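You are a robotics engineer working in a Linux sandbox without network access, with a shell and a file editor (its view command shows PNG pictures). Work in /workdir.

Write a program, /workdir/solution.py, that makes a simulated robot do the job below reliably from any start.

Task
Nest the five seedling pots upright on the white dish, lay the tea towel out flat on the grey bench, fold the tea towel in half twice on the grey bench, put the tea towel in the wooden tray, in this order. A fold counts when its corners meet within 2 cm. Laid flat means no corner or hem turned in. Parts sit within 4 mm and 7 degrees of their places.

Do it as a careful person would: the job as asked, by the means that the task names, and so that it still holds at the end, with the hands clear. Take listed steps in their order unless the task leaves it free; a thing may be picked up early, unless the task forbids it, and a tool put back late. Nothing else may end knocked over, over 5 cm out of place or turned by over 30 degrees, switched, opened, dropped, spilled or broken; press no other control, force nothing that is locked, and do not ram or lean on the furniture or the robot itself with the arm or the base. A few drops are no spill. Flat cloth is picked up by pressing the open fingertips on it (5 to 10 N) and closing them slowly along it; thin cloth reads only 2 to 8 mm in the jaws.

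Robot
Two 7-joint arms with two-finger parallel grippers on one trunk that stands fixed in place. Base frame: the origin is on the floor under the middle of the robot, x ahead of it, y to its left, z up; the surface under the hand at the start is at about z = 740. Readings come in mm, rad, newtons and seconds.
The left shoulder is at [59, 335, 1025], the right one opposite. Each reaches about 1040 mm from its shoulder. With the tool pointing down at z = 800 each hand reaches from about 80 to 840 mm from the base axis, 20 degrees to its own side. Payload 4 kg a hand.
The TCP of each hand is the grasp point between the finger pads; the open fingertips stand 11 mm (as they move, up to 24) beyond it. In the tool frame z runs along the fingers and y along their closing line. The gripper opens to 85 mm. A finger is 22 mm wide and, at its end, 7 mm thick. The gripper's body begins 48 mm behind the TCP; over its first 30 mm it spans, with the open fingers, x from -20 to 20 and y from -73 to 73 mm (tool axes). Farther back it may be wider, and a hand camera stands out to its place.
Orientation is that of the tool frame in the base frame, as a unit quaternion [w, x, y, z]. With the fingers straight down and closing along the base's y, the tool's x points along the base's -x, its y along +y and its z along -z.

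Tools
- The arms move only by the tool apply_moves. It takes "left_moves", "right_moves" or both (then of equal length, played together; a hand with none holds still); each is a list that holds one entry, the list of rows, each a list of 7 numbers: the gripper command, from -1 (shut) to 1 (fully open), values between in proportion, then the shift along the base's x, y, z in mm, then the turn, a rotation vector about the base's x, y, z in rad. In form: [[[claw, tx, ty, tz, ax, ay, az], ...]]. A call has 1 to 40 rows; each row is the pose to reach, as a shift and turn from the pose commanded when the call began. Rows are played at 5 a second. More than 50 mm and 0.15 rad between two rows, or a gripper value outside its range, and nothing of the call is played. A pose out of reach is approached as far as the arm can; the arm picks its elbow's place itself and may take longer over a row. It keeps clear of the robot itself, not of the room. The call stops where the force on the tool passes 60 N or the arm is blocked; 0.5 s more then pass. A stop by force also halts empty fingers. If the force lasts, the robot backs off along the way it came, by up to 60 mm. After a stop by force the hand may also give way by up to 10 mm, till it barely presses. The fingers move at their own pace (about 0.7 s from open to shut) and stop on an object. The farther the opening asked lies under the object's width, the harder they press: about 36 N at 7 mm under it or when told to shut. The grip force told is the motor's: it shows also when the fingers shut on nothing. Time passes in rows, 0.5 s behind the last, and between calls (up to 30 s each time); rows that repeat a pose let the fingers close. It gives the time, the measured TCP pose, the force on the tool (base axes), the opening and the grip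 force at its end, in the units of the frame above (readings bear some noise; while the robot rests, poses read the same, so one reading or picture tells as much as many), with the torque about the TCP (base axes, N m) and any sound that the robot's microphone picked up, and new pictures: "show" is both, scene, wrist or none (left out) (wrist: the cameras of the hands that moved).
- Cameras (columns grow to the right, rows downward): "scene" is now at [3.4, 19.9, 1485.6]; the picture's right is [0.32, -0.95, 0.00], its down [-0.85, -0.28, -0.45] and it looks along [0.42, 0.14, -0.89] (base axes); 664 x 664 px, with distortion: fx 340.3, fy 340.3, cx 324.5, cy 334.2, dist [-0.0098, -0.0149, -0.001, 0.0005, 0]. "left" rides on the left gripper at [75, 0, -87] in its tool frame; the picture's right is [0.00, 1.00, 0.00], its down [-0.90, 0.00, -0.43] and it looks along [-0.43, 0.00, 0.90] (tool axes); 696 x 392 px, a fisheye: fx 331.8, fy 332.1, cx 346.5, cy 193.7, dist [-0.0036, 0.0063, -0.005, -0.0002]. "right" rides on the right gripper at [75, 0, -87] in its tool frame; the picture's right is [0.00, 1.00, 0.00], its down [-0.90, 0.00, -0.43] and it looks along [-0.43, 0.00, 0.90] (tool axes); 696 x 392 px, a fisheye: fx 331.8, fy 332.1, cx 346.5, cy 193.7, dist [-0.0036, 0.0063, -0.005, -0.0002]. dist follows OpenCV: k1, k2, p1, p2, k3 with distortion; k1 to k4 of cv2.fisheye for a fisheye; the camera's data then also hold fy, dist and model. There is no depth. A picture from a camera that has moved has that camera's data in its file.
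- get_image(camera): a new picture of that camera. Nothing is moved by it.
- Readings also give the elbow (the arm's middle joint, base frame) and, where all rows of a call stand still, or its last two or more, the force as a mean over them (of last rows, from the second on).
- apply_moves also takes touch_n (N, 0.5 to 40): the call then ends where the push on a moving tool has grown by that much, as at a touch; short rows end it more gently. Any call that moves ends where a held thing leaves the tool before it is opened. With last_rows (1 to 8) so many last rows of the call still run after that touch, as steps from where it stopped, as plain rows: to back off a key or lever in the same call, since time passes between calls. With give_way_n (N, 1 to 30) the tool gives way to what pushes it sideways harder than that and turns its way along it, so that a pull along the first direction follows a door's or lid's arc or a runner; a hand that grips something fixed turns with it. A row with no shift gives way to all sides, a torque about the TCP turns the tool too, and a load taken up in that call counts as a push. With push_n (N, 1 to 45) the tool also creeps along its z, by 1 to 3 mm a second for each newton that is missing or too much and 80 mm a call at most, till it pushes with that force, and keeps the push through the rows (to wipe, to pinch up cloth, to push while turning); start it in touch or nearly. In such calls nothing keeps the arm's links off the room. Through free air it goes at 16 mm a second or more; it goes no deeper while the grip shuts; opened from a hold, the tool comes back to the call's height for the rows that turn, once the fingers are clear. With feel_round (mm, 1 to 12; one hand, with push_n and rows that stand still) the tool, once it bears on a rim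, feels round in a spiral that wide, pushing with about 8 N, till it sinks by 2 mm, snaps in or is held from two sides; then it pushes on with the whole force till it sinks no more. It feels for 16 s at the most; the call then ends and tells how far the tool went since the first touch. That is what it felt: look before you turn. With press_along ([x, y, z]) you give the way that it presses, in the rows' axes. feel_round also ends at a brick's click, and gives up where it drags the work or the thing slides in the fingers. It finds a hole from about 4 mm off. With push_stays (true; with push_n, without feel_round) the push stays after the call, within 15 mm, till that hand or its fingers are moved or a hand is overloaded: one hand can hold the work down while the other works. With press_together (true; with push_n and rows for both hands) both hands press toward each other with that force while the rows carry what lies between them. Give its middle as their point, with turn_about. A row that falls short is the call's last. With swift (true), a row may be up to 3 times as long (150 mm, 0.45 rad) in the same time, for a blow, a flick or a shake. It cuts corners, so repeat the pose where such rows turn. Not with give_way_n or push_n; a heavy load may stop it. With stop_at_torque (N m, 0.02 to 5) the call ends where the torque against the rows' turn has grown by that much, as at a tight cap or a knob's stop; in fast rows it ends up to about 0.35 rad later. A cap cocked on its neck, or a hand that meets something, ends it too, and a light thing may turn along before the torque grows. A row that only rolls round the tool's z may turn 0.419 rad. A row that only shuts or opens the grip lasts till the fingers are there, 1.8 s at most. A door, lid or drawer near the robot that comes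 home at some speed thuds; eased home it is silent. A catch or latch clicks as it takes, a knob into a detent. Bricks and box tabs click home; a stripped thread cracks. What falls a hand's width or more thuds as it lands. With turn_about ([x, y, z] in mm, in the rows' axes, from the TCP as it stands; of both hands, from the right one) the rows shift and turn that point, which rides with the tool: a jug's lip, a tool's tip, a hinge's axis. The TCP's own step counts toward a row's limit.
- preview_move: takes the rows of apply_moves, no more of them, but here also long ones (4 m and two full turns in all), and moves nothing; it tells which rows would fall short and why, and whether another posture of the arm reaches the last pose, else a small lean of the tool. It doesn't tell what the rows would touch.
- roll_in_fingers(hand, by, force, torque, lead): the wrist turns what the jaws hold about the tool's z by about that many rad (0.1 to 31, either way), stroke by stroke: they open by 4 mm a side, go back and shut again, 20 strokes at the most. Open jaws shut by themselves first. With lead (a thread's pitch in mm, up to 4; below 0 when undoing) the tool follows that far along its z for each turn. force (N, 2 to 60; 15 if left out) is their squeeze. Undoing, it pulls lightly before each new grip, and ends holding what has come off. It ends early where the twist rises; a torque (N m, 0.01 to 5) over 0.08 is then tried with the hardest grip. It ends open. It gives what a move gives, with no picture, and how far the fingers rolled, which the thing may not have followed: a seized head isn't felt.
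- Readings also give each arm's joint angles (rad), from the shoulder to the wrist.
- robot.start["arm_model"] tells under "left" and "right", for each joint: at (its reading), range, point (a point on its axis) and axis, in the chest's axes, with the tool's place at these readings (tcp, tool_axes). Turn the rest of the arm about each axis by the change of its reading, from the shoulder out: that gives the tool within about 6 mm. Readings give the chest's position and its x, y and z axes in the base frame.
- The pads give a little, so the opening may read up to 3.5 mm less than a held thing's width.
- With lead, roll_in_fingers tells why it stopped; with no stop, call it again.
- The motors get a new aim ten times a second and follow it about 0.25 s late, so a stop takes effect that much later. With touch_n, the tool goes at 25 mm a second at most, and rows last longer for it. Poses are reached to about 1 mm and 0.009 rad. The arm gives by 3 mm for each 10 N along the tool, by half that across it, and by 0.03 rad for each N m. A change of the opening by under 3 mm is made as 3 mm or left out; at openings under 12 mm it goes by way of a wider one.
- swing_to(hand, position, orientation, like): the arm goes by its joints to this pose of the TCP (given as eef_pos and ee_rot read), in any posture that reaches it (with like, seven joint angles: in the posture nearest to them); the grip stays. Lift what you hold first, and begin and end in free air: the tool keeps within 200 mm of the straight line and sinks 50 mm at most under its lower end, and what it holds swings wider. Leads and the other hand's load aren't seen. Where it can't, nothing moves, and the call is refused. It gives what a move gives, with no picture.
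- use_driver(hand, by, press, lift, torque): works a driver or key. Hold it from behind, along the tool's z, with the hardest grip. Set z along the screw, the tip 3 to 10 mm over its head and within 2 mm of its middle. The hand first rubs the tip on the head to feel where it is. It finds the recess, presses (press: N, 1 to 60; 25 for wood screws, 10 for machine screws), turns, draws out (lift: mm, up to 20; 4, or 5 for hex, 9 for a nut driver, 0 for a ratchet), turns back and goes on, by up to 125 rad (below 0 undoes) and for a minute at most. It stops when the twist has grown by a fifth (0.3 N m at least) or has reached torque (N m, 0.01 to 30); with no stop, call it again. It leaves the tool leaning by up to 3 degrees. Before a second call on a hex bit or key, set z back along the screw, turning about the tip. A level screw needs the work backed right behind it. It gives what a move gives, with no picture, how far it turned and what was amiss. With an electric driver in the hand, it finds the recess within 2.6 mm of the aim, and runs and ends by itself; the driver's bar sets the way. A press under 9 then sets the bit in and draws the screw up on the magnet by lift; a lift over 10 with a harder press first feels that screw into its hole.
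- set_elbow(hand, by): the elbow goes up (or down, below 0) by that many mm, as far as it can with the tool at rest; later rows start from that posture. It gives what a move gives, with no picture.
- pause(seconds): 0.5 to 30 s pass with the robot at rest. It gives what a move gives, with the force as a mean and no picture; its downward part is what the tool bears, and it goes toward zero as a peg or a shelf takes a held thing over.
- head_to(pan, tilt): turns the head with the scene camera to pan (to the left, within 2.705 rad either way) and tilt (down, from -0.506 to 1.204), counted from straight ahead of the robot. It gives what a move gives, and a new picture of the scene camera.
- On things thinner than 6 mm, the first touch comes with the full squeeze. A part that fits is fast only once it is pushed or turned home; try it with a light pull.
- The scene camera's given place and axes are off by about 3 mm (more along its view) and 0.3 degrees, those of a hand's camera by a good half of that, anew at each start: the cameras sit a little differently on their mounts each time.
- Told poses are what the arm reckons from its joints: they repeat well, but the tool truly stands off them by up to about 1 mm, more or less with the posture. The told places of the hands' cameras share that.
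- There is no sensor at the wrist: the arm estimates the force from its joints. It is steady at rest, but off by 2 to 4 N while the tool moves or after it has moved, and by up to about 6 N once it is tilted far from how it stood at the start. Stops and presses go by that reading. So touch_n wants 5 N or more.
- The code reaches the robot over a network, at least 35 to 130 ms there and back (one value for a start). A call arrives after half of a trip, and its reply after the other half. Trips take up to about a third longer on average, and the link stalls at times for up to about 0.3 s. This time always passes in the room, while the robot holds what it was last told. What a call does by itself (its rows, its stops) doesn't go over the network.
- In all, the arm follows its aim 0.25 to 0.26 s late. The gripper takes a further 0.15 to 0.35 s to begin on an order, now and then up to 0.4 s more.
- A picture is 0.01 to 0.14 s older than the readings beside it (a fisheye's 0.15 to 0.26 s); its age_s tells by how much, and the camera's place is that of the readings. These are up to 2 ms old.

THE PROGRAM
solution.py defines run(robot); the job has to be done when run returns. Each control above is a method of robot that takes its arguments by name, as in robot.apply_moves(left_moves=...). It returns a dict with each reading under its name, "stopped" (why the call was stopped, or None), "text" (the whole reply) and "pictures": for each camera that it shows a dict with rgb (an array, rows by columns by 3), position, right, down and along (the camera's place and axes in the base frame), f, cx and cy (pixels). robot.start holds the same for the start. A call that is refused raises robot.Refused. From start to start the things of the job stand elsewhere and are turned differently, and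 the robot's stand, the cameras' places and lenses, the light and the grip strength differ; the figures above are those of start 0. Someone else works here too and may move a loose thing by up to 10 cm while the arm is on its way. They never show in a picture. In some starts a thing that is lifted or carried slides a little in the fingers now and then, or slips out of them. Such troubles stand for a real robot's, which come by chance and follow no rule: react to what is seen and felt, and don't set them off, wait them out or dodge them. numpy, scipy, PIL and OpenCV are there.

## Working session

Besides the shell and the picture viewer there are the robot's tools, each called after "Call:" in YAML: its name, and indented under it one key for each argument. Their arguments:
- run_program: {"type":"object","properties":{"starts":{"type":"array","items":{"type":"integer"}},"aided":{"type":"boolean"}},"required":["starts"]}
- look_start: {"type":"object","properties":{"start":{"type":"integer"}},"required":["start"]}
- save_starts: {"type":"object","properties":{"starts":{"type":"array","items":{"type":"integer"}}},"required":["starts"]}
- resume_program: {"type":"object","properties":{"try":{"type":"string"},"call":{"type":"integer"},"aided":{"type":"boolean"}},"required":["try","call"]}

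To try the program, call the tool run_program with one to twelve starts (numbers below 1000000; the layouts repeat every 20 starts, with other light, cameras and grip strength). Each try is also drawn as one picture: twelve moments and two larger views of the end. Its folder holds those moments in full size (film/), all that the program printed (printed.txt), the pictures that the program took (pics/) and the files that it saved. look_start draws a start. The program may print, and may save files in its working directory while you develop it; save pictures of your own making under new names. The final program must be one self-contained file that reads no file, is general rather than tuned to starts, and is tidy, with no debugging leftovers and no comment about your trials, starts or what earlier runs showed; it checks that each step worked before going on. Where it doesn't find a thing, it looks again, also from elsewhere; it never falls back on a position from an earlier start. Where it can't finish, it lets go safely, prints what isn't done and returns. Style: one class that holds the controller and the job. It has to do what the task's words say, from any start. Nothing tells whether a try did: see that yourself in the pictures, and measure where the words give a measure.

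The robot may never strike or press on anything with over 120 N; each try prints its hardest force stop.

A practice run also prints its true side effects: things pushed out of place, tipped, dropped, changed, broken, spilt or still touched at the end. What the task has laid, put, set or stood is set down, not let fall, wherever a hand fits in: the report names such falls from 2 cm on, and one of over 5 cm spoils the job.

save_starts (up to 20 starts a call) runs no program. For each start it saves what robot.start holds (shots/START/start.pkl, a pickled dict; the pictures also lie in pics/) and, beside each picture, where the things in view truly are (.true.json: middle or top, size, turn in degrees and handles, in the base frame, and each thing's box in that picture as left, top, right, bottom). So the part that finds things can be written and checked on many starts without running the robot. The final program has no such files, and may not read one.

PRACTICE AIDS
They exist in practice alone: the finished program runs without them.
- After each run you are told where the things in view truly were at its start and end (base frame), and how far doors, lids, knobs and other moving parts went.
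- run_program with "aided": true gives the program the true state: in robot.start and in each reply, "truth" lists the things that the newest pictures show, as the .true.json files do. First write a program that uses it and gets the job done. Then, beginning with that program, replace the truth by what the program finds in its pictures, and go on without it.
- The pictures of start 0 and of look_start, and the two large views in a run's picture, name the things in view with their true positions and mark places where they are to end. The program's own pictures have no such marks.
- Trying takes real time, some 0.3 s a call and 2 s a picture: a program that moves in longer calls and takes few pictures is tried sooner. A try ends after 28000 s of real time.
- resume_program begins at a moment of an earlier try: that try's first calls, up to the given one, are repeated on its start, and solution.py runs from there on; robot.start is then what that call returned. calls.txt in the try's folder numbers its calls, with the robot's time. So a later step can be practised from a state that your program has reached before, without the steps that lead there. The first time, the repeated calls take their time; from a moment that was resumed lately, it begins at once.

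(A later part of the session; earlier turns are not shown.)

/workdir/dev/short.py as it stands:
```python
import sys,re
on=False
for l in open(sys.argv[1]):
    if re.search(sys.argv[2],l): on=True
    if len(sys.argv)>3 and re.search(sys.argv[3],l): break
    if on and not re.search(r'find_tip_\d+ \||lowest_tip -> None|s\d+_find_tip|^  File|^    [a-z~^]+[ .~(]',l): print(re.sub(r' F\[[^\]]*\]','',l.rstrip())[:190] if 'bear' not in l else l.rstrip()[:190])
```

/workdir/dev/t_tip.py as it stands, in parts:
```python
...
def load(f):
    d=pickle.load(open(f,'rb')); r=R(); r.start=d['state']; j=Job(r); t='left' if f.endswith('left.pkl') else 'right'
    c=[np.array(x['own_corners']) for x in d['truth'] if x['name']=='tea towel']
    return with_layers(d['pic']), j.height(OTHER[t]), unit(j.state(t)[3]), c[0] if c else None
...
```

View /workdir/viz/a.png

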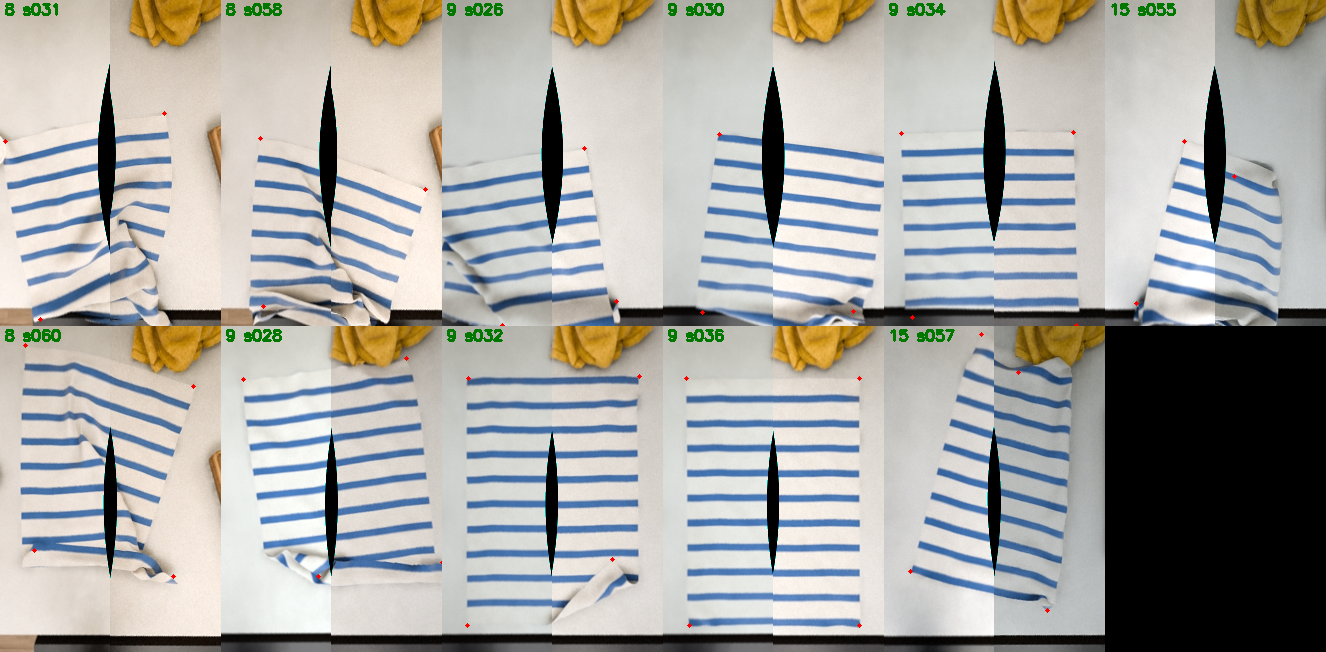

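View /workdir/viz/b.png

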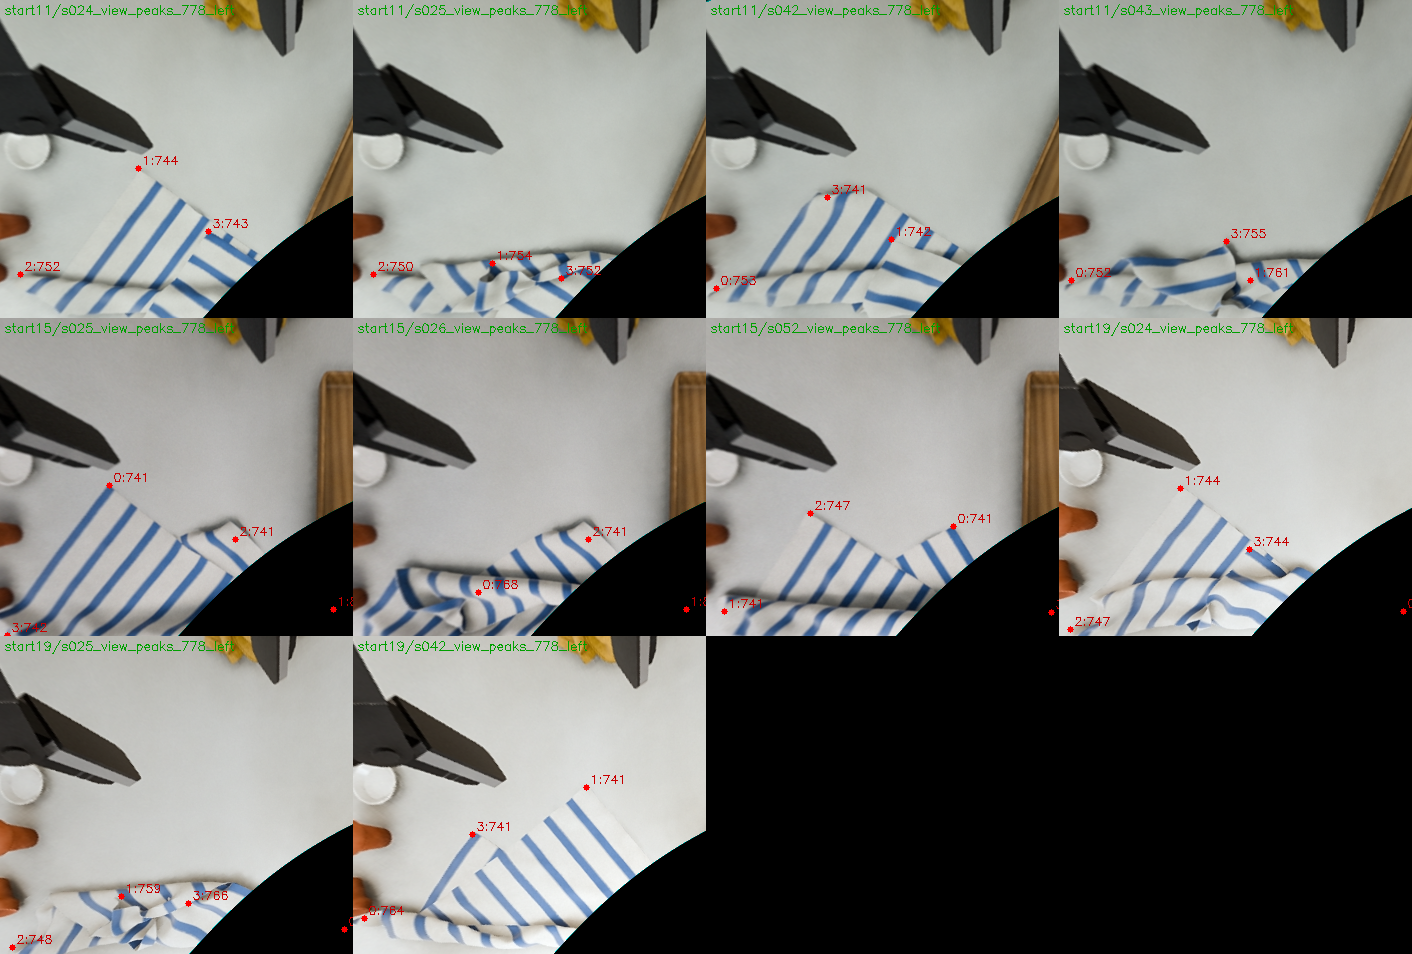

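```bash
cd /workdir; python dev/short.py runs/019_start8/log.txt 's05[0-7]_view_peaks' '== let_go' | grep -v "bear\|_left \[\[.*view_sides" | cut -c1-160; echo; python dev/short.py runs/019_start15/log.txt 's052_view_peaks' '== let_go' | grep -v "bear" | cut -c1-160; grep -h "hang_816" runs/019*/log.txt | sed 's/F\[[^]]*\]//g' | cut -c1-130
```

```text
137s/408 hang_816 | l 540.1+348.9j z1290.2  gap 2.3 gf 36 | r 539.5+58.8j z1289.3  gap 2.0 gf 36 STOP stopped in row 7 (left hand)
135s/407 hang_816 | l 539.9+321.6j z1289.8  gap 2.5 gf 44 | r 539.1+43.1j z1288.6  gap 2.5 gf 44 STOP stopped in row 6 (right hand
166s/509 hang_816 | l 540.5+366.1j z1290.1  gap 2.4 gf 3 | r 540.0+78.0j z1289.5  gap 2.4 gf 27 STOP stopped in row 6 (left hand):
189s/570 hang_816 | l 540.2+366.1j z1289.6  gap 2.3 gf 31 | r 539.8+68.8j z1289.3  gap 1.3 gf 31 STOP stopped in row 8 (right hand
315s/1183 hang_816 | l 539.7+356.7j z1289.3  gap 2.4 gf 27 | r 539.9+73.0j z1289.3  gap 1.9 gf 27 STOP stopped in row 6 (right han
277s/1123 hang_816 | l 540.1+358.4j z1288.6  gap 2.4 gf 38 | r 539.2+22.6j z1289.4  gap 1.3 gf 38 STOP stopped in row 11 (left han
145s/428 hang_816 | l 539.9+351.4j z1290.4  gap 2.7 gf 9 | r 539.7+57.3j z1288.6  gap 2.0 gf 35 STOP stopped in row 8 (left hand):
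142s/414 hang_816 | l 539.7+345.0j z1289.5  gap 2.9 gf 6 | r 539.3+55.9j z1289.4  gap 1.7 gf 31 STOP stopped in row 7 (right hand)
252s/995 hang_816 | l 539.4+344.7j z1290.3  gap 2.3 gf 23 | r 538.9+32.1j z1289.6  gap 1.7 gf 23 STOP stopped in row 9 (right hand
167s/518 hang_816 | l 539.9+450.5j z1290.3  gap 2.4 gf 42 | r 539.8+173.3j z1289.8  gap 1.9 gf 42 STOP stopped in row 5 (right han
368s/1327 hang_816 | l 540.2+458.9j z1289.5  gap 2.9 gf 10 | r 540.0+164.2j z1289.6  gap 1.6 gf 43 STOP stopped in row 7 (right ha
135s/402 hang_816 | l 540.4+315.3j z1289.0  gap 2.0 gf 35 | r 539.3+30.7j z1289.7  gap 3.2 gf 9 STOP stopped in row 7 (left hand):
206s/588 hang_816 | l 539.6+321.6j z1289.3  gap 2.3 gf 35 | r 539.8+24.2j z1289.4  gap 2.3 gf 15 STOP stopped in row 8 (right hand
267s/946 hang_816 | l 540.7+317.5j z1290.5  gap 2.3 gf 35 | r 539.9+29.6j z1289.9  gap 2.3 gf 35 STOP stopped in row 7 (left hand)
```

```bash
cd /workdir; python - <<'E'
import pickle,cv2,numpy as np,glob
ims=[]
for r in (8,9,15,0,2,3):
  for f in sorted(glob.glob(f'runs/019_start{r}/s*shake_out*')):
    d=pickle.load(open(f,'rb'))
    im=d['pic']['rgb'][:400,60:440,::-1].copy(); cv2.putText(im,f[9:22],(4,16),0,0.6,(0,0,255),2); ims.append(im)
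while len(ims)%4: ims.append(ims[0]*0)
cv2.imwrite('viz/s.png',np.vstack([np.hstack(ims[i:i+4]) for i in range(0,len(ims),4)]))
E
```

```text
(no output)
```

View /workdir/viz/s.png

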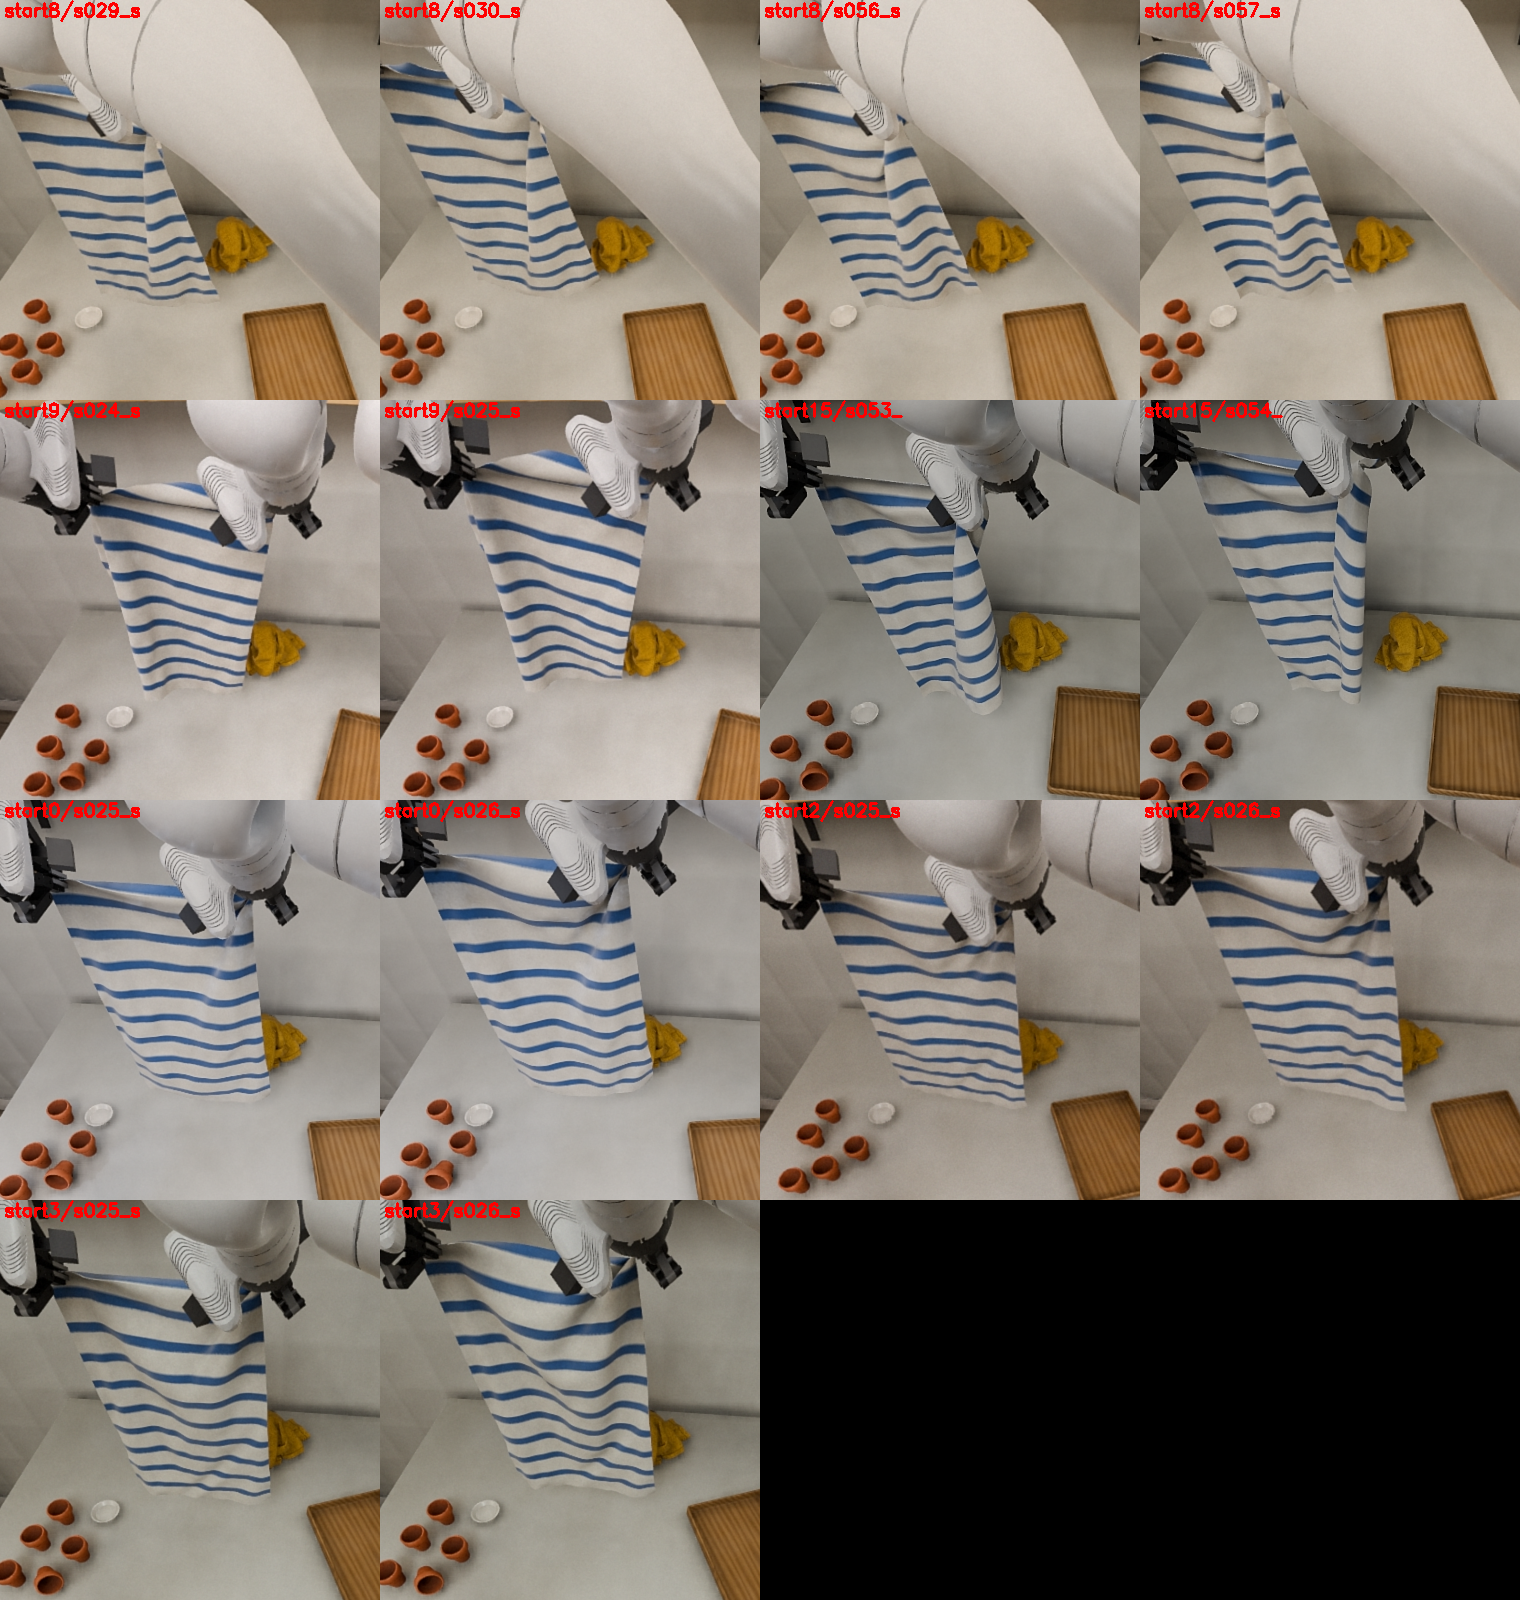

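```bash
cd /workdir; sed -n '/s057_shake/,$p' runs/019_start8/log.txt | grep -v "bear\|_left \[\[.*view_sides" | sed 's/F\[[^]]*\]//g' | cut -c1-150 | sed -n 6,34p; echo;  sed -n '/s054_shake/,$p' runs/019_start15/log.txt | grep -v "bear" | sed 's/F\[[^]]*\]//g' | cut -c1-150 | sed -n 6,34p
```

```text
389s/1374 spread_834 | l 195.8+454.4j z850.9  gap 60.5 gf 0 | r 195.7+169.9j z851.1  gap 60.8 gf 0 
== smooth() after call 211
393s/1376 slide_840 | l 327.2+417.6j z747.5  gap 0.0 gf 35 | r 326.6+207.7j z748.0  gap 0.0 gf 34 
399s/1389 slide_843 | l 206.5+417.9j z744.7  gap 0.0 gf 35 | r 207.6+206.7j z741.5  gap 0.0 gf 34 
400s/1392 slide_844 | l 206.3+418.2j z798.0  gap 0.0 gf 35 | r 205.1+205.6j z796.2  gap 0.0 gf 35 
405s/1403 view_sides_849 | l 490.0+447.2j z899.4  gap 85.1 gf 0 | r 491.3+176.9j z899.6  gap 85.1 gf 0 
    s058_view_sides_850_left [[133, 152, 774], [422, 121, 744], [524, 451, 741], [188, 445, 749]] open 0.62
    s059_view_sides_850_right [[133, 152, 774], [422, 121, 744], [524, 451, 741], [188, 445, 749]] open 0.62
      find_stripes -> (484.2+456.7j, <172.1, 1.00)
      find_corner -> (526.5+450.8j, <172.1, True, True)
      find_stripes -> (380.4+130.9j, <159.6, 1.00)
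      find_corner -> (420.4+116.0j, <159.6, True, True)
408s/1411 slide_840 | l 424.6+334.8j z749.7  gap 0.0 gf 34 | r 425.4+160.2j z748.8  gap 0.0 gf 35 
417s/1431 slide_843 | l 685.0+360.8j z740.9  gap 0.0 gf 35 | r 681.3+182.5j z746.7  gap 0.0 gf 34 
418s/1434 slide_844 | l 684.6+361.6j z795.2  gap 0.0 gf 35 | r 681.7+183.1j z799.2  gap 0.0 gf 35 
== find_hems() after call 224
423s/1437 view_sides_849 | l 449.1+446.5j z959.8  gap 85.1 gf 0 | r 448.6+177.2j z960.2  gap 85.1 gf 0 
    s060_view_sides_850_left [[299, 185, 767], [679, 144, 744], [761, 481, 741], [351, 463, 742]] open 0.73
    s061_view_sides_850_right [[299, 185, 767], [679, 144, 744], [761, 481, 741], [351, 463, 742]] open 0.73
      find_stripes -> (718.8+484.1j, <177.5, 1.00)
      find_corner -> (761.5+482.2j, <177.5, True, True)
      find_stripes -> (637.9+153.8j, <159.2, 1.00)
      find_corner -> (677.8+138.6j, <159.2, True, True)
      find_stripes -> (305.8+393.6j, <-3.2, 0.30)
== pinch_hem({}) after call 227
== let_go <run_path>.Trouble: both hems of the towel are out of shape
425s/1440 let_go_1039 | l 449.2+446.5j z959.7  gap 70.4 gf 0 | r 448.7+177.2j z959.9  gap 70.4 gf 0 
426s/1441 withdraw_1053 | l 449.2+446.5j z959.7  gap 85.1 gf 0 
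428s/1442 park_478 | l 450.0+560.6j z1000.5  gap 85.1 gf 0 

334s/1229 spread_834 | l 195.5+352.4j z850.2  gap 60.7 gf 0 | r 195.5+78.3j z850.2  gap 60.5 gf 0 
== smooth() after call 186
337s/1235 slide_840 | l 325.1+320.3j z748.9  gap 0.0 gf 22 | r 324.9+110.3j z749.0  gap 0.0 gf 21 
344s/1255 slide_843 | l 205.9+321.6j z745.7  gap 0.0 gf 21 | r 206.3+110.1j z742.0  gap 0.0 gf 21 
345s/1260 slide_844 | l 205.7+321.7j z799.4  gap 0.0 gf 22 | r 204.7+108.6j z797.0  gap 0.0 gf 22 
349s/1272 view_sides_849 | l 490.3+350.1j z899.5  gap 85.2 gf 0 | r 490.1+80.2j z899.2  gap 85.2 gf 0 
    s055_view_sides_850_left [[193, 371, 744], [518, 275, 741], [447, 175, 741], [56, 140, 741]] open 0.52
    s056_view_sides_850_right [[193, 371, 744], [518, 275, 741], [447, 175, 741], [56, 140, 741]] open 0.52
      find_stripes -> (480.6+287.5j, <164.3, 0.86)
      find_corner -> (486.8+285.7j, <164.3, False, True)
      find_stripes -> (404.8+69.2j, <160.7, 0.80)
      find_corner -> (410.9+67.1j, <160.7, False, False)
352s/1281 slide_840 | l 413.3+286.6j z749.5  gap 0.0 gf 20 | r 414.6+111.9j z749.4  gap 0.0 gf 21 
361s/1301 slide_843 | l 683.7+263.1j z741.5  gap 0.0 gf 20 | r 683.7+88.0j z744.4  gap 0.0 gf 22 
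362s/1305 slide_844 | l 682.9+263.2j z796.6  gap 0.0 gf 20 | r 684.0+86.1j z796.7  gap 0.0 gf 21 
== find_hems() after call 200
366s/1307 view_sides_849 | l 448.2+350.4j z959.5  gap 85.2 gf 0 | r 447.9+80.1j z960.0  gap 85.2 gf 0 
    s057_view_sides_850_left [[309, 383, 745], [783, 240, 741], [708, 167, 741], [231, 109, 741]] open 0.73
    s058_view_sides_850_right [[309, 383, 745], [783, 240, 741], [708, 167, 741], [231, 109, 741]] open 0.73
      find_stripes -> (704.6+277.0j, <162.1, 0.89)
      find_corner -> (745.3+263.9j, <162.1, True, True)
      find_stripes -> (687.9+53.7j, <168.9, 0.90)
      find_corner -> (694.3+52.4j, <168.9, False, True)
      find_stripes -> (316.5+381.0j, <-16.5, 1.00)
      find_corner -> (310.2+382.9j, <-16.5, False, True)
      find_stripes -> (237.3+108.9j, <-22.6, 0.65)
      find_corner -> (231.3+111.4j, <-22.6, False, False)
== pinch_hem({}) after call 203
== let_go <run_path>.Trouble: both hems of the towel are out of shape
```

```bash
cd /workdir; python - <<'E'
import pickle,cv2,numpy as np,glob
ims=[]
for r in (12,13,9,3):
  fs=sorted(glob.glob(f'runs/019_start{r}/s*survey_quarter*'))
  st=sorted(glob.glob(f'runs/019_start{r}/s*shut*left*'))[-1]
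  for f in [fs[0],st,fs[3],fs[5]]:
    d=pickle.load(open(f,'rb'))
    im=d['pic']['rgb'][:,60:636,::-1].astype(np.float32); im=np.clip(im*235/np.percentile(im,98),0,255).astype(np.uint8); im=cv2.resize(im,None,fx=.8,fy=.8); cv2.putText(im,f[9:30],(4,16),0,0.5,(0,0,255),1); ims.append(im)
cv2.imwrite('viz/s.png',np.vstack([np.hstack(ims[i:i+4]) for i in range(0,len(ims),4)]))
E
for r in 12 13 9; do python dev/short.py runs/019_start$r/log.txt '^RES2' '== survey_quarter' | grep -E "RES|_scene|shut.*left" | cut -c1-150; done
```

```text
(no output)
```

View /workdir/viz/s.png

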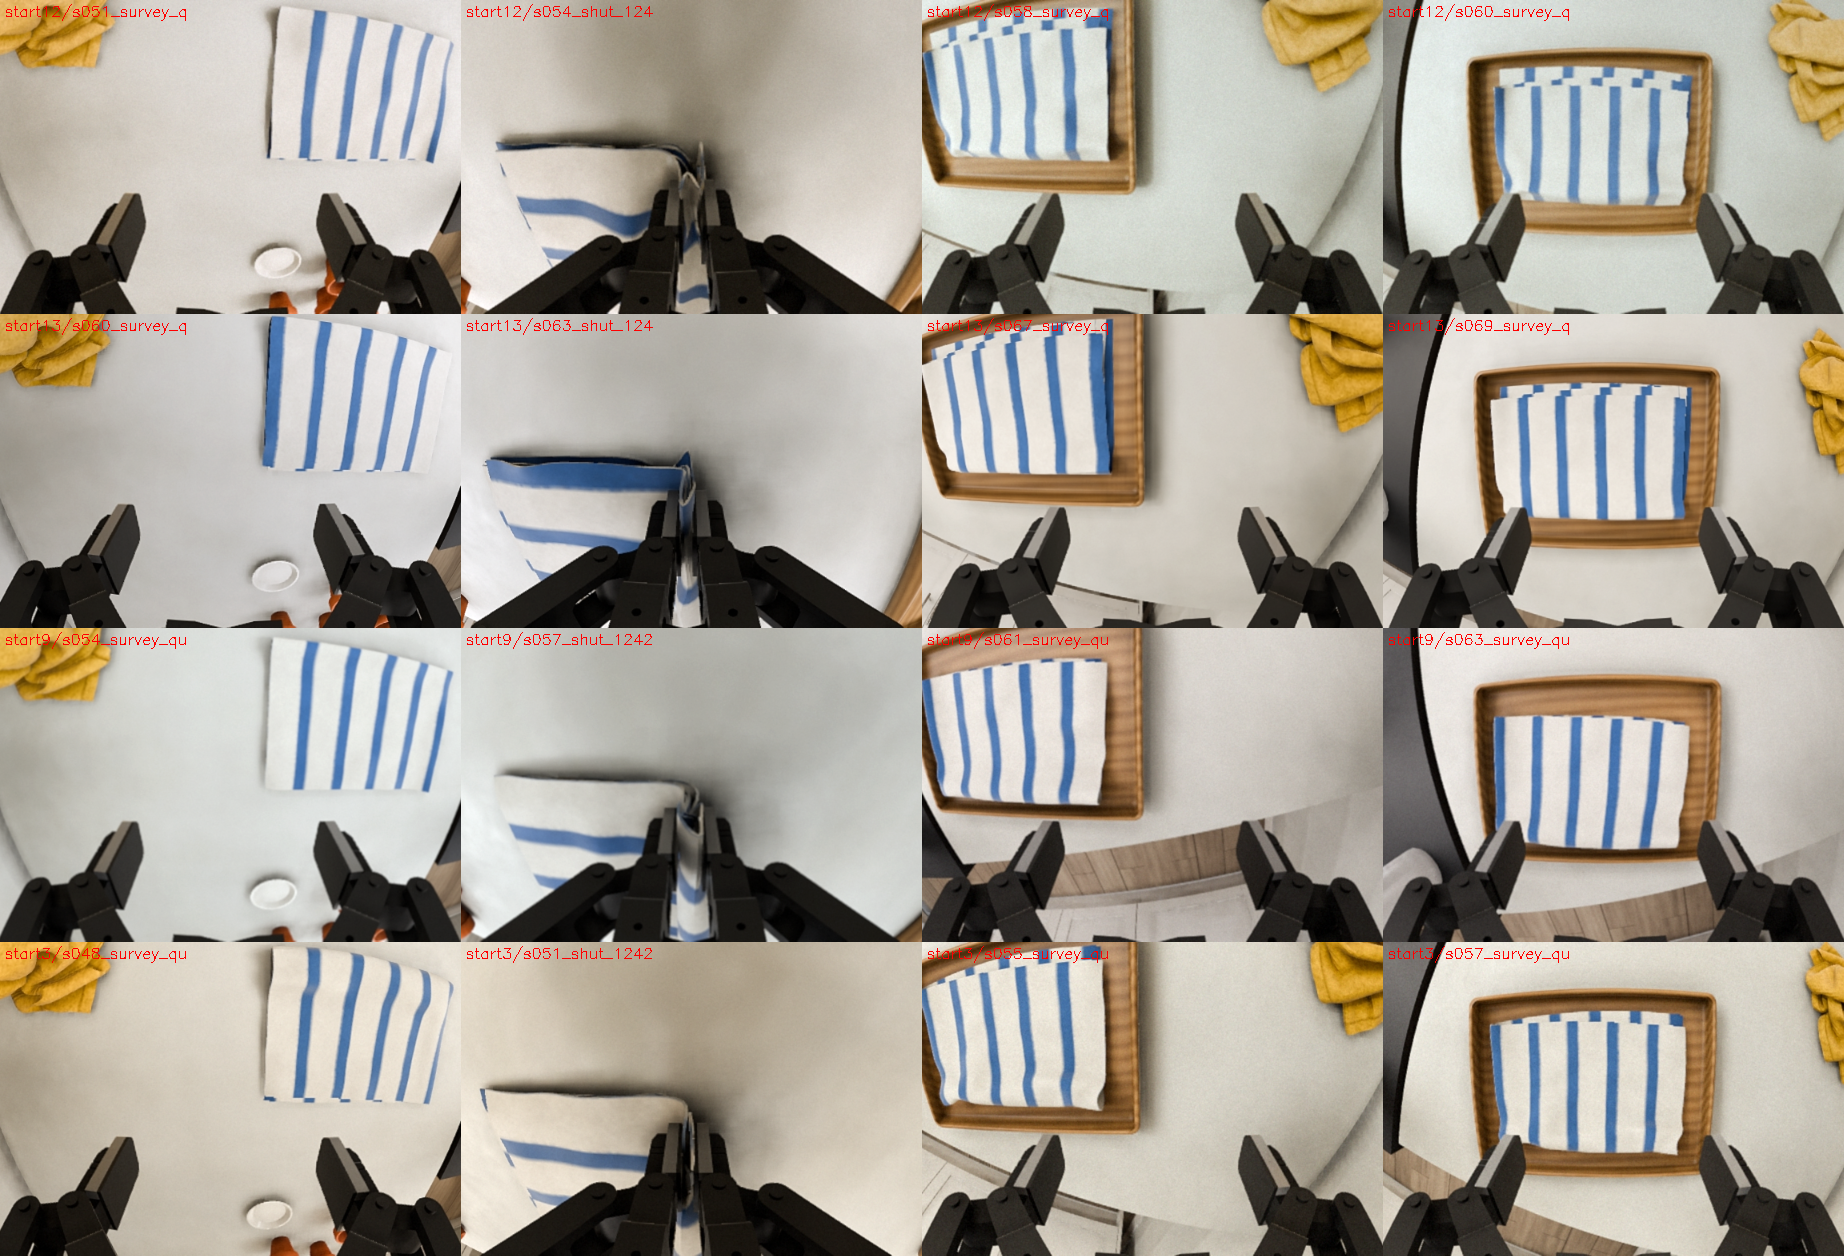

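```bash
cd /workdir; for r in 12 13 9 3; do sed -n '/^RES2/,$p' runs/019_start$r/log.txt | grep -E "RES|_scene|shut.*left|shut_662|bear" | sed 's/F\[[^]]*\]//g' | cut -c1-150; grep "survey_quarter.*left \[" runs/019_start$r/log.txt | tail -1; echo; done
```

```text
RES2 40 0.5 spread 13.3 (0.0+0.0j, -4.0+2.0j, 3.0+3.0j, 0.0-10.0j) z [748. 743. 741. 741.] corner 126.0+84.2j crease 2.8-86.3j <-0.9
295s/1111 bear_down_655 | l 508.6+140.4j z737.8  gap 64.3 gf 1 | r 318.4+143.0j z736.9  gap 64.3 gf 3 
296s/1115 bear_down_655 | l 508.6+140.0j z737.4  gap 65.2 gf 2 | r 318.4+143.0j z736.9  gap 64.3 gf 4 
300s/1135 shut_662 | l 508.8+169.7j z745.6  gap 7.6 gf 14 | r 322.2+175.5j z743.5  gap 6.0 gf 14 
    s054_shut_1242_left [[538, 290, 741], [536, 277, 741], [537, 284, 749], [532, 288, 743]] open 0.2
    s056_stow_1021_scene [[591, 20, 759], [584, 16, 754], [586, 15, 788], [576, 16, 774]] open 0.08
    s057_stow_1023_scene [[600, -8, 749], [594, -8, 747], [601, -32, 756], [589, -20, 751]] open 0.23
RES3 40 0.5 spread 21.4 (0.0+0.0j, -6.7+12.6j, 6.1+20.2j, 0.2+21.4j) z [755. 751. 749. 747.] corner 126.3+66.7j crease 2.0-70.1j <-3.6
    s053_survey_quarter_998_left [[539, 292, 741], [536, 279, 741], [536, 289, 748], [532, 291, 743]] open 0.26

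RES2 46 1.1 spread 9.85 (0.0+0.0j, -6.0+7.0j, -4.0+5.0j, -2.0-2.0j) z [745. 742. 741. 741.] corner 129.0+75.8j crease 4.9-93.9j <-1.3
316s/1172 bear_down_655 | l 510.9+127.6j z737.3  gap 64.5 gf 1 | r 320.6+132.5j z737.1  gap 65.5 gf 1 
317s/1176 bear_down_655 | l 511.0+126.9j z736.7  gap 65.1 gf 2 | r 320.7+132.6j z736.9  gap 65.5 gf 3 
321s/1194 shut_662 | l 511.9+157.4j z744.4  gap 4.8 gf 32 | r 324.1+163.7j z743.2  gap 4.8 gf 6 
    s063_shut_1242_left [[538, 277, 741], [535, 284, 741], [534, 286, 742], [539, 277, 745]] open 0.2
    s065_stow_1021_scene [[535, 13, 763], [526, 12, 765], [516, 9, 767], [523, 15, 786]] open 0.08
    s066_stow_1023_scene [[545, -9, 747], [539, -11, 749], [528, -14, 750], [540, -27, 752]] open 0.23
RES3 46 1.1 spread 19.0 (0.0+0.0j, -6.9+15.6j, 4.5+15.4j, 10.8+15.6j) z [752. 750. 749. 747.] corner 118.9+74.8j crease 0.1-79.9j <-0.6
    s062_survey_quarter_998_left [[537, 274, 741], [535, 281, 741], [533, 283, 742], [539, 276, 745]] open 0.27

RES2 46 0.5 spread 12.4 (0.0+0.0j, -4.0-2.0j, -2.0-3.0j, -3.0-12.0j) z [744. 743. 743. 741.] corner 127.0+84.2j crease 7.8-84.7j <-0.0
390s/1299 bear_down_655 | l 513.2+138.7j z736.9  gap 64.7 gf 2 | r 323.2+139.3j z738.2  gap 62.9 gf 1 
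391s/1302 bear_down_655 | l 513.1+138.7j z736.8  gap 64.7 gf 3 | r 323.2+139.5j z737.9  gap 63.2 gf 3 
395s/1316 shut_662 | l 514.8+167.8j z744.4  gap 10.4 gf 33 | r 324.3+171.6j z744.1  gap 8.7 gf 35 
    s057_shut_1242_left [[538, 281, 742], [538, 273, 741], [540, 284, 744], [536, 283, 743]] open 0.21
    s059_stow_1021_scene [[539, -154, 779], [529, -167, 773], [547, -153, 790], [534, -154, 782]] open 0.06
    s060_stow_1023_scene [[539, -181, 749], [529, -181, 747], [546, -188, 749], [537, -181, 750]] open 0.2
RES3 46 0.5 spread 16.2 (0.0+0.0j, -8.9+3.1j, -6.2+4.8j, -15.9+2.6j) z [749. 750. 749. 747.] corner 126.0+58.1j crease -7.6-99.2j <-4.1
    s056_survey_quarter_998_left [[535, 282, 743], [534, 273, 741], [537, 285, 744], [533, 283, 743]] open 0.25

RES2 40 0.5 spread 25.2 (0.0+0.0j, -1.0+7.0j, -8.0+9.0j, -5.0-16.0j) z [742. 741. 741. 741.] corner 129.0+79.2j crease 8.7-91.2j <-0.9
277s/938 bear_down_655 | l 514.6+130.5j z737.2  gap 63.1 gf 1 | r 323.9+133.4j z737.4  gap 64.3 gf 2 
278s/941 bear_down_655 | l 514.6+130.5j z737.1  gap 63.6 gf 2 | r 323.8+133.5j z737.1  gap 64.8 gf 3 
283s/964 shut_662 | l 515.3+160.5j z744.5  gap 4.8 gf 31 | r 326.4+165.7j z744.2  gap 9.6 gf 31 
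    s051_shut_1242_left [[533, 291, 741], [536, 267, 741], [542, 281, 742], [541, 289, 741]] open 0.22
    s053_stow_1021_scene [[541, -50, 770], [545, -98, 782], [538, -47, 787], [536, -50, 769]] open 0.08
    s054_stow_1023_scene [[547, -77, 747], [543, -119, 747], [553, -90, 748], [541, -77, 748]] open 0.22
RES3 40 0.5 spread 42.1 (0.0+0.0j, -7.3+16.9j, -2.7+15.0j, -20.9-22.9j) z [749. 748. 747. 747.] corner 121.5+76.6j crease -1.9-80.9j <-3.7
    s050_survey_quarter_998_left [[531, 288, 741], [534, 263, 741], [539, 279, 742], [538, 286, 741]] open 0.27
```

```bash
cd /workdir; for r in runs/018_start*; do grep -q RES3 $r/log.txt || continue; echo $r; sed -n '/^== stow/,$p' $r/log.txt | grep -E "RES3|EXP3|s0.*stow|shut" | sed 's/F\[[^]]*\]//g' | cut -c1-190;  done
```

```text
runs/018_start10
253s/1058 shut_653 | l 589.2+186.1j z743.9  gap 13.6 gf 44 | r 401.9+200.5j z743.6  gap 9.3 gf 38 
EXP3 2 gaps 13.6 9.3 moved (65.0, 4.00, 3.00, 3.00)
    s040_stow_1194_left [[508, -70, 785], [505, -75, 761], [515, -78, 761], [507, -84, 758]] open 0.07
    s041_stow_1196_left [[513, -112, 759], [509, -95, 757], [519, -97, 747], [511, -97, 747]] open 0.23
RES3 2 18.7 (-4.8-53.2j, 1.2+23.4j, 5.5+19.7j, -1.9+10.1j) -> (-0.5-12.0j, -4.4+6.3j, 6.4+2.6j, -1.6+3.1j) in tray 111.8+103.0j
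runs/018_start12
272s/1181 shut_653 | l 597.9+298.8j z746.2  gap 7.2 gf 21 | r 408.3+304.6j z745.4  gap 8.8 gf 30 
EXP3 2 gaps 7.2 8.8 moved (11.0, 8.00, 4.00, 5.00)
    s042_stow_1194_left [[581, 25, 790], [577, 31, 770], [602, 19, 767], [592, 16, 748]] open 0.08
    s043_stow_1196_left [[595, -25, 762], [587, -6, 764], [608, -2, 748], [597, 6, 747]] open 0.23
RES3 2 31.3 (-4.6-18.0j, -1.8+6.0j, 6.2+4.1j, 0.2+8.0j) -> (-6.2-17.1j, -9.6+1.9j, 12.0+2.7j, 3.8+12.5j) in tray 125.7+95.0j
runs/018_start13
286s/1258 shut_653 | l 593.1+291.6j z744.3  gap 12.0 gf 29 | r 404.7+296.5j z743.9  gap 8.0 gf 15 
EXP3 0 gaps 12.0 8.0 moved (5.00, 5.00, 2.00, 2.00)
    s055_stow_1190_left [[497, 59, 757], [493, 71, 761], [484, 100, 742], [484, 94, 741]] open 0.22
    s056_stow_1196_left [[527, -24, 761], [522, -16, 771], [516, -1, 784], [514, -1, 781]] open 0.23
RES3 0 29.5 (-6.2-12.4j, 0.5-2.2j, 4.3+11.8j, 1.4+2.8j) -> (3.4-16.9j, 0.2-6.6j, -0.8+11.4j, -2.7+12.0j) in tray 104.2+99.1j
runs/018_start15
484s/1856 shut_653 | l 586.2+281.3j z744.2  gap 12.5 gf 26 | r 398.6+286.4j z744.0  gap 7.2 gf 12 
EXP3 0 gaps 12.5 7.2 moved (8.00, 10.0, 8.00, 11.0)
    s070_stow_1190_left [[589, 26, 758], [589, 63, 743], [590, 74, 741], [520, 42, 741]] open 0.22
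    s071_stow_1196_left [[590, -61, 759], [589, -25, 770], [587, -17, 780], [545, -11, 783]] open 0.23
RES3 0 62.4 (1.6-7.0j, 11.0+34.2j, 32.5+2.5j, -45.0-29.7j) -> (11.3-32.7j, 10.3+7.3j, 9.2+12.2j, -30.8+13.3j) in tray 93.5+98.3j
runs/018_start2
562s/2191 shut_653 | l 600.8+289.6j z744.1  gap 6.0 gf 28 | r 413.7+273.6j z743.4  gap 4.1 gf 13 
EXP3 0 gaps 6.0 4.1 moved (-5.00, 1.00, -2.00, -2.00)
    s083_stow_1190_left [[535, 23, 776], [539, 21, 767], [539, 36, 742], [530, 46, 741]] open 0.19
    s084_stow_1196_left [[572, -72, 780], [573, -78, 770], [568, -42, 748], [559, -29, 751]] open 0.21
RES3 0 49.6 (-8.6-40.1j, -2.3-3.6j, 7.1+22.7j, 3.9+21.0j) -> (-4.9-16.0j, -4.8-22.3j, 7.1+11.6j, 2.6+26.8j) in tray 119.8+74.0j
runs/018_start3
412s/1689 shut_653 | l 593.2+240.2j z744.3  gap 12.7 gf 30 | r 403.5+243.5j z743.3  gap 4.3 gf 6 
EXP3 0 gaps 12.7 4.3 moved (5.00, 6.00, 6.00, 6.00)
    s052_stow_1190_left [[515, -2, 753], [507, 9, 752], [513, 5, 742], [506, 8, 741]] open 0.2
    s053_stow_1196_left [[549, -80, 765], [540, -69, 765], [545, -69, 749], [536, -61, 747]] open 0.22
RES3 0 23.3 (0.8-4.7j, 2.7+3.3j, 1.7+1.3j, -5.3+0.2j) -> (1.6-12.2j, -2.3+2.3j, 2.9-0.9j, -2.2+10.8j) in tray 119.5+98.7j
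runs/018_start8
307s/1260 shut_653 | l 593.2+394.3j z744.6  gap 4.8 gf 43 | r 408.3+399.1j z747.5  gap 4.0 gf 12 
EXP3 1 gaps 4.8 4.0 moved (-1.00, 2.00, -2.00, -2.00)
    s046_stow_1190_left [[499, 137, 767], [492, 147, 751], [499, 154, 743], [485, 163, 741]] open 0.19
    s047_stow_1196_left [[521, 62, 760], [514, 81, 761], [518, 93, 754], [504, 105, 759]] open 0.23
RES3 1 42.4 (-8.4-7.6j, 0.5+5.5j, 7.5+3.6j, 0.5-1.5j) -> (0.5-23.5j, -3.1-2.8j, 4.9+7.5j, -2.4+18.8j) in tray 119.0+90.0j
runs/018_start9
269s/1151 shut_653 | l 592.1+195.4j z744.9  gap 4.3 gf 34 | r 402.5+208.4j z744.9  gap 4.1 gf 35 
EXP3 1 gaps 4.3 4.1 moved (0.00, 1.00, -2.00, -2.00)
    s043_stow_1190_left [[564, -100, 744], [557, -110, 777], [560, -64, 741], [564, -98, 741]] open 0.19
    s044_stow_1196_left [[554, -169, 749], [540, -198, 771], [549, -144, 765], [554, -166, 747]] open 0.22
RES3 1 57.9 (0.3+10.8j, -2.2-24.4j, -1.6+8.7j, 3.5+4.9j) -> (4.6+0.2j, -3.0-30.1j, -5.6+27.7j, 4.1+2.2j) in tray 129.3+82.8j
```

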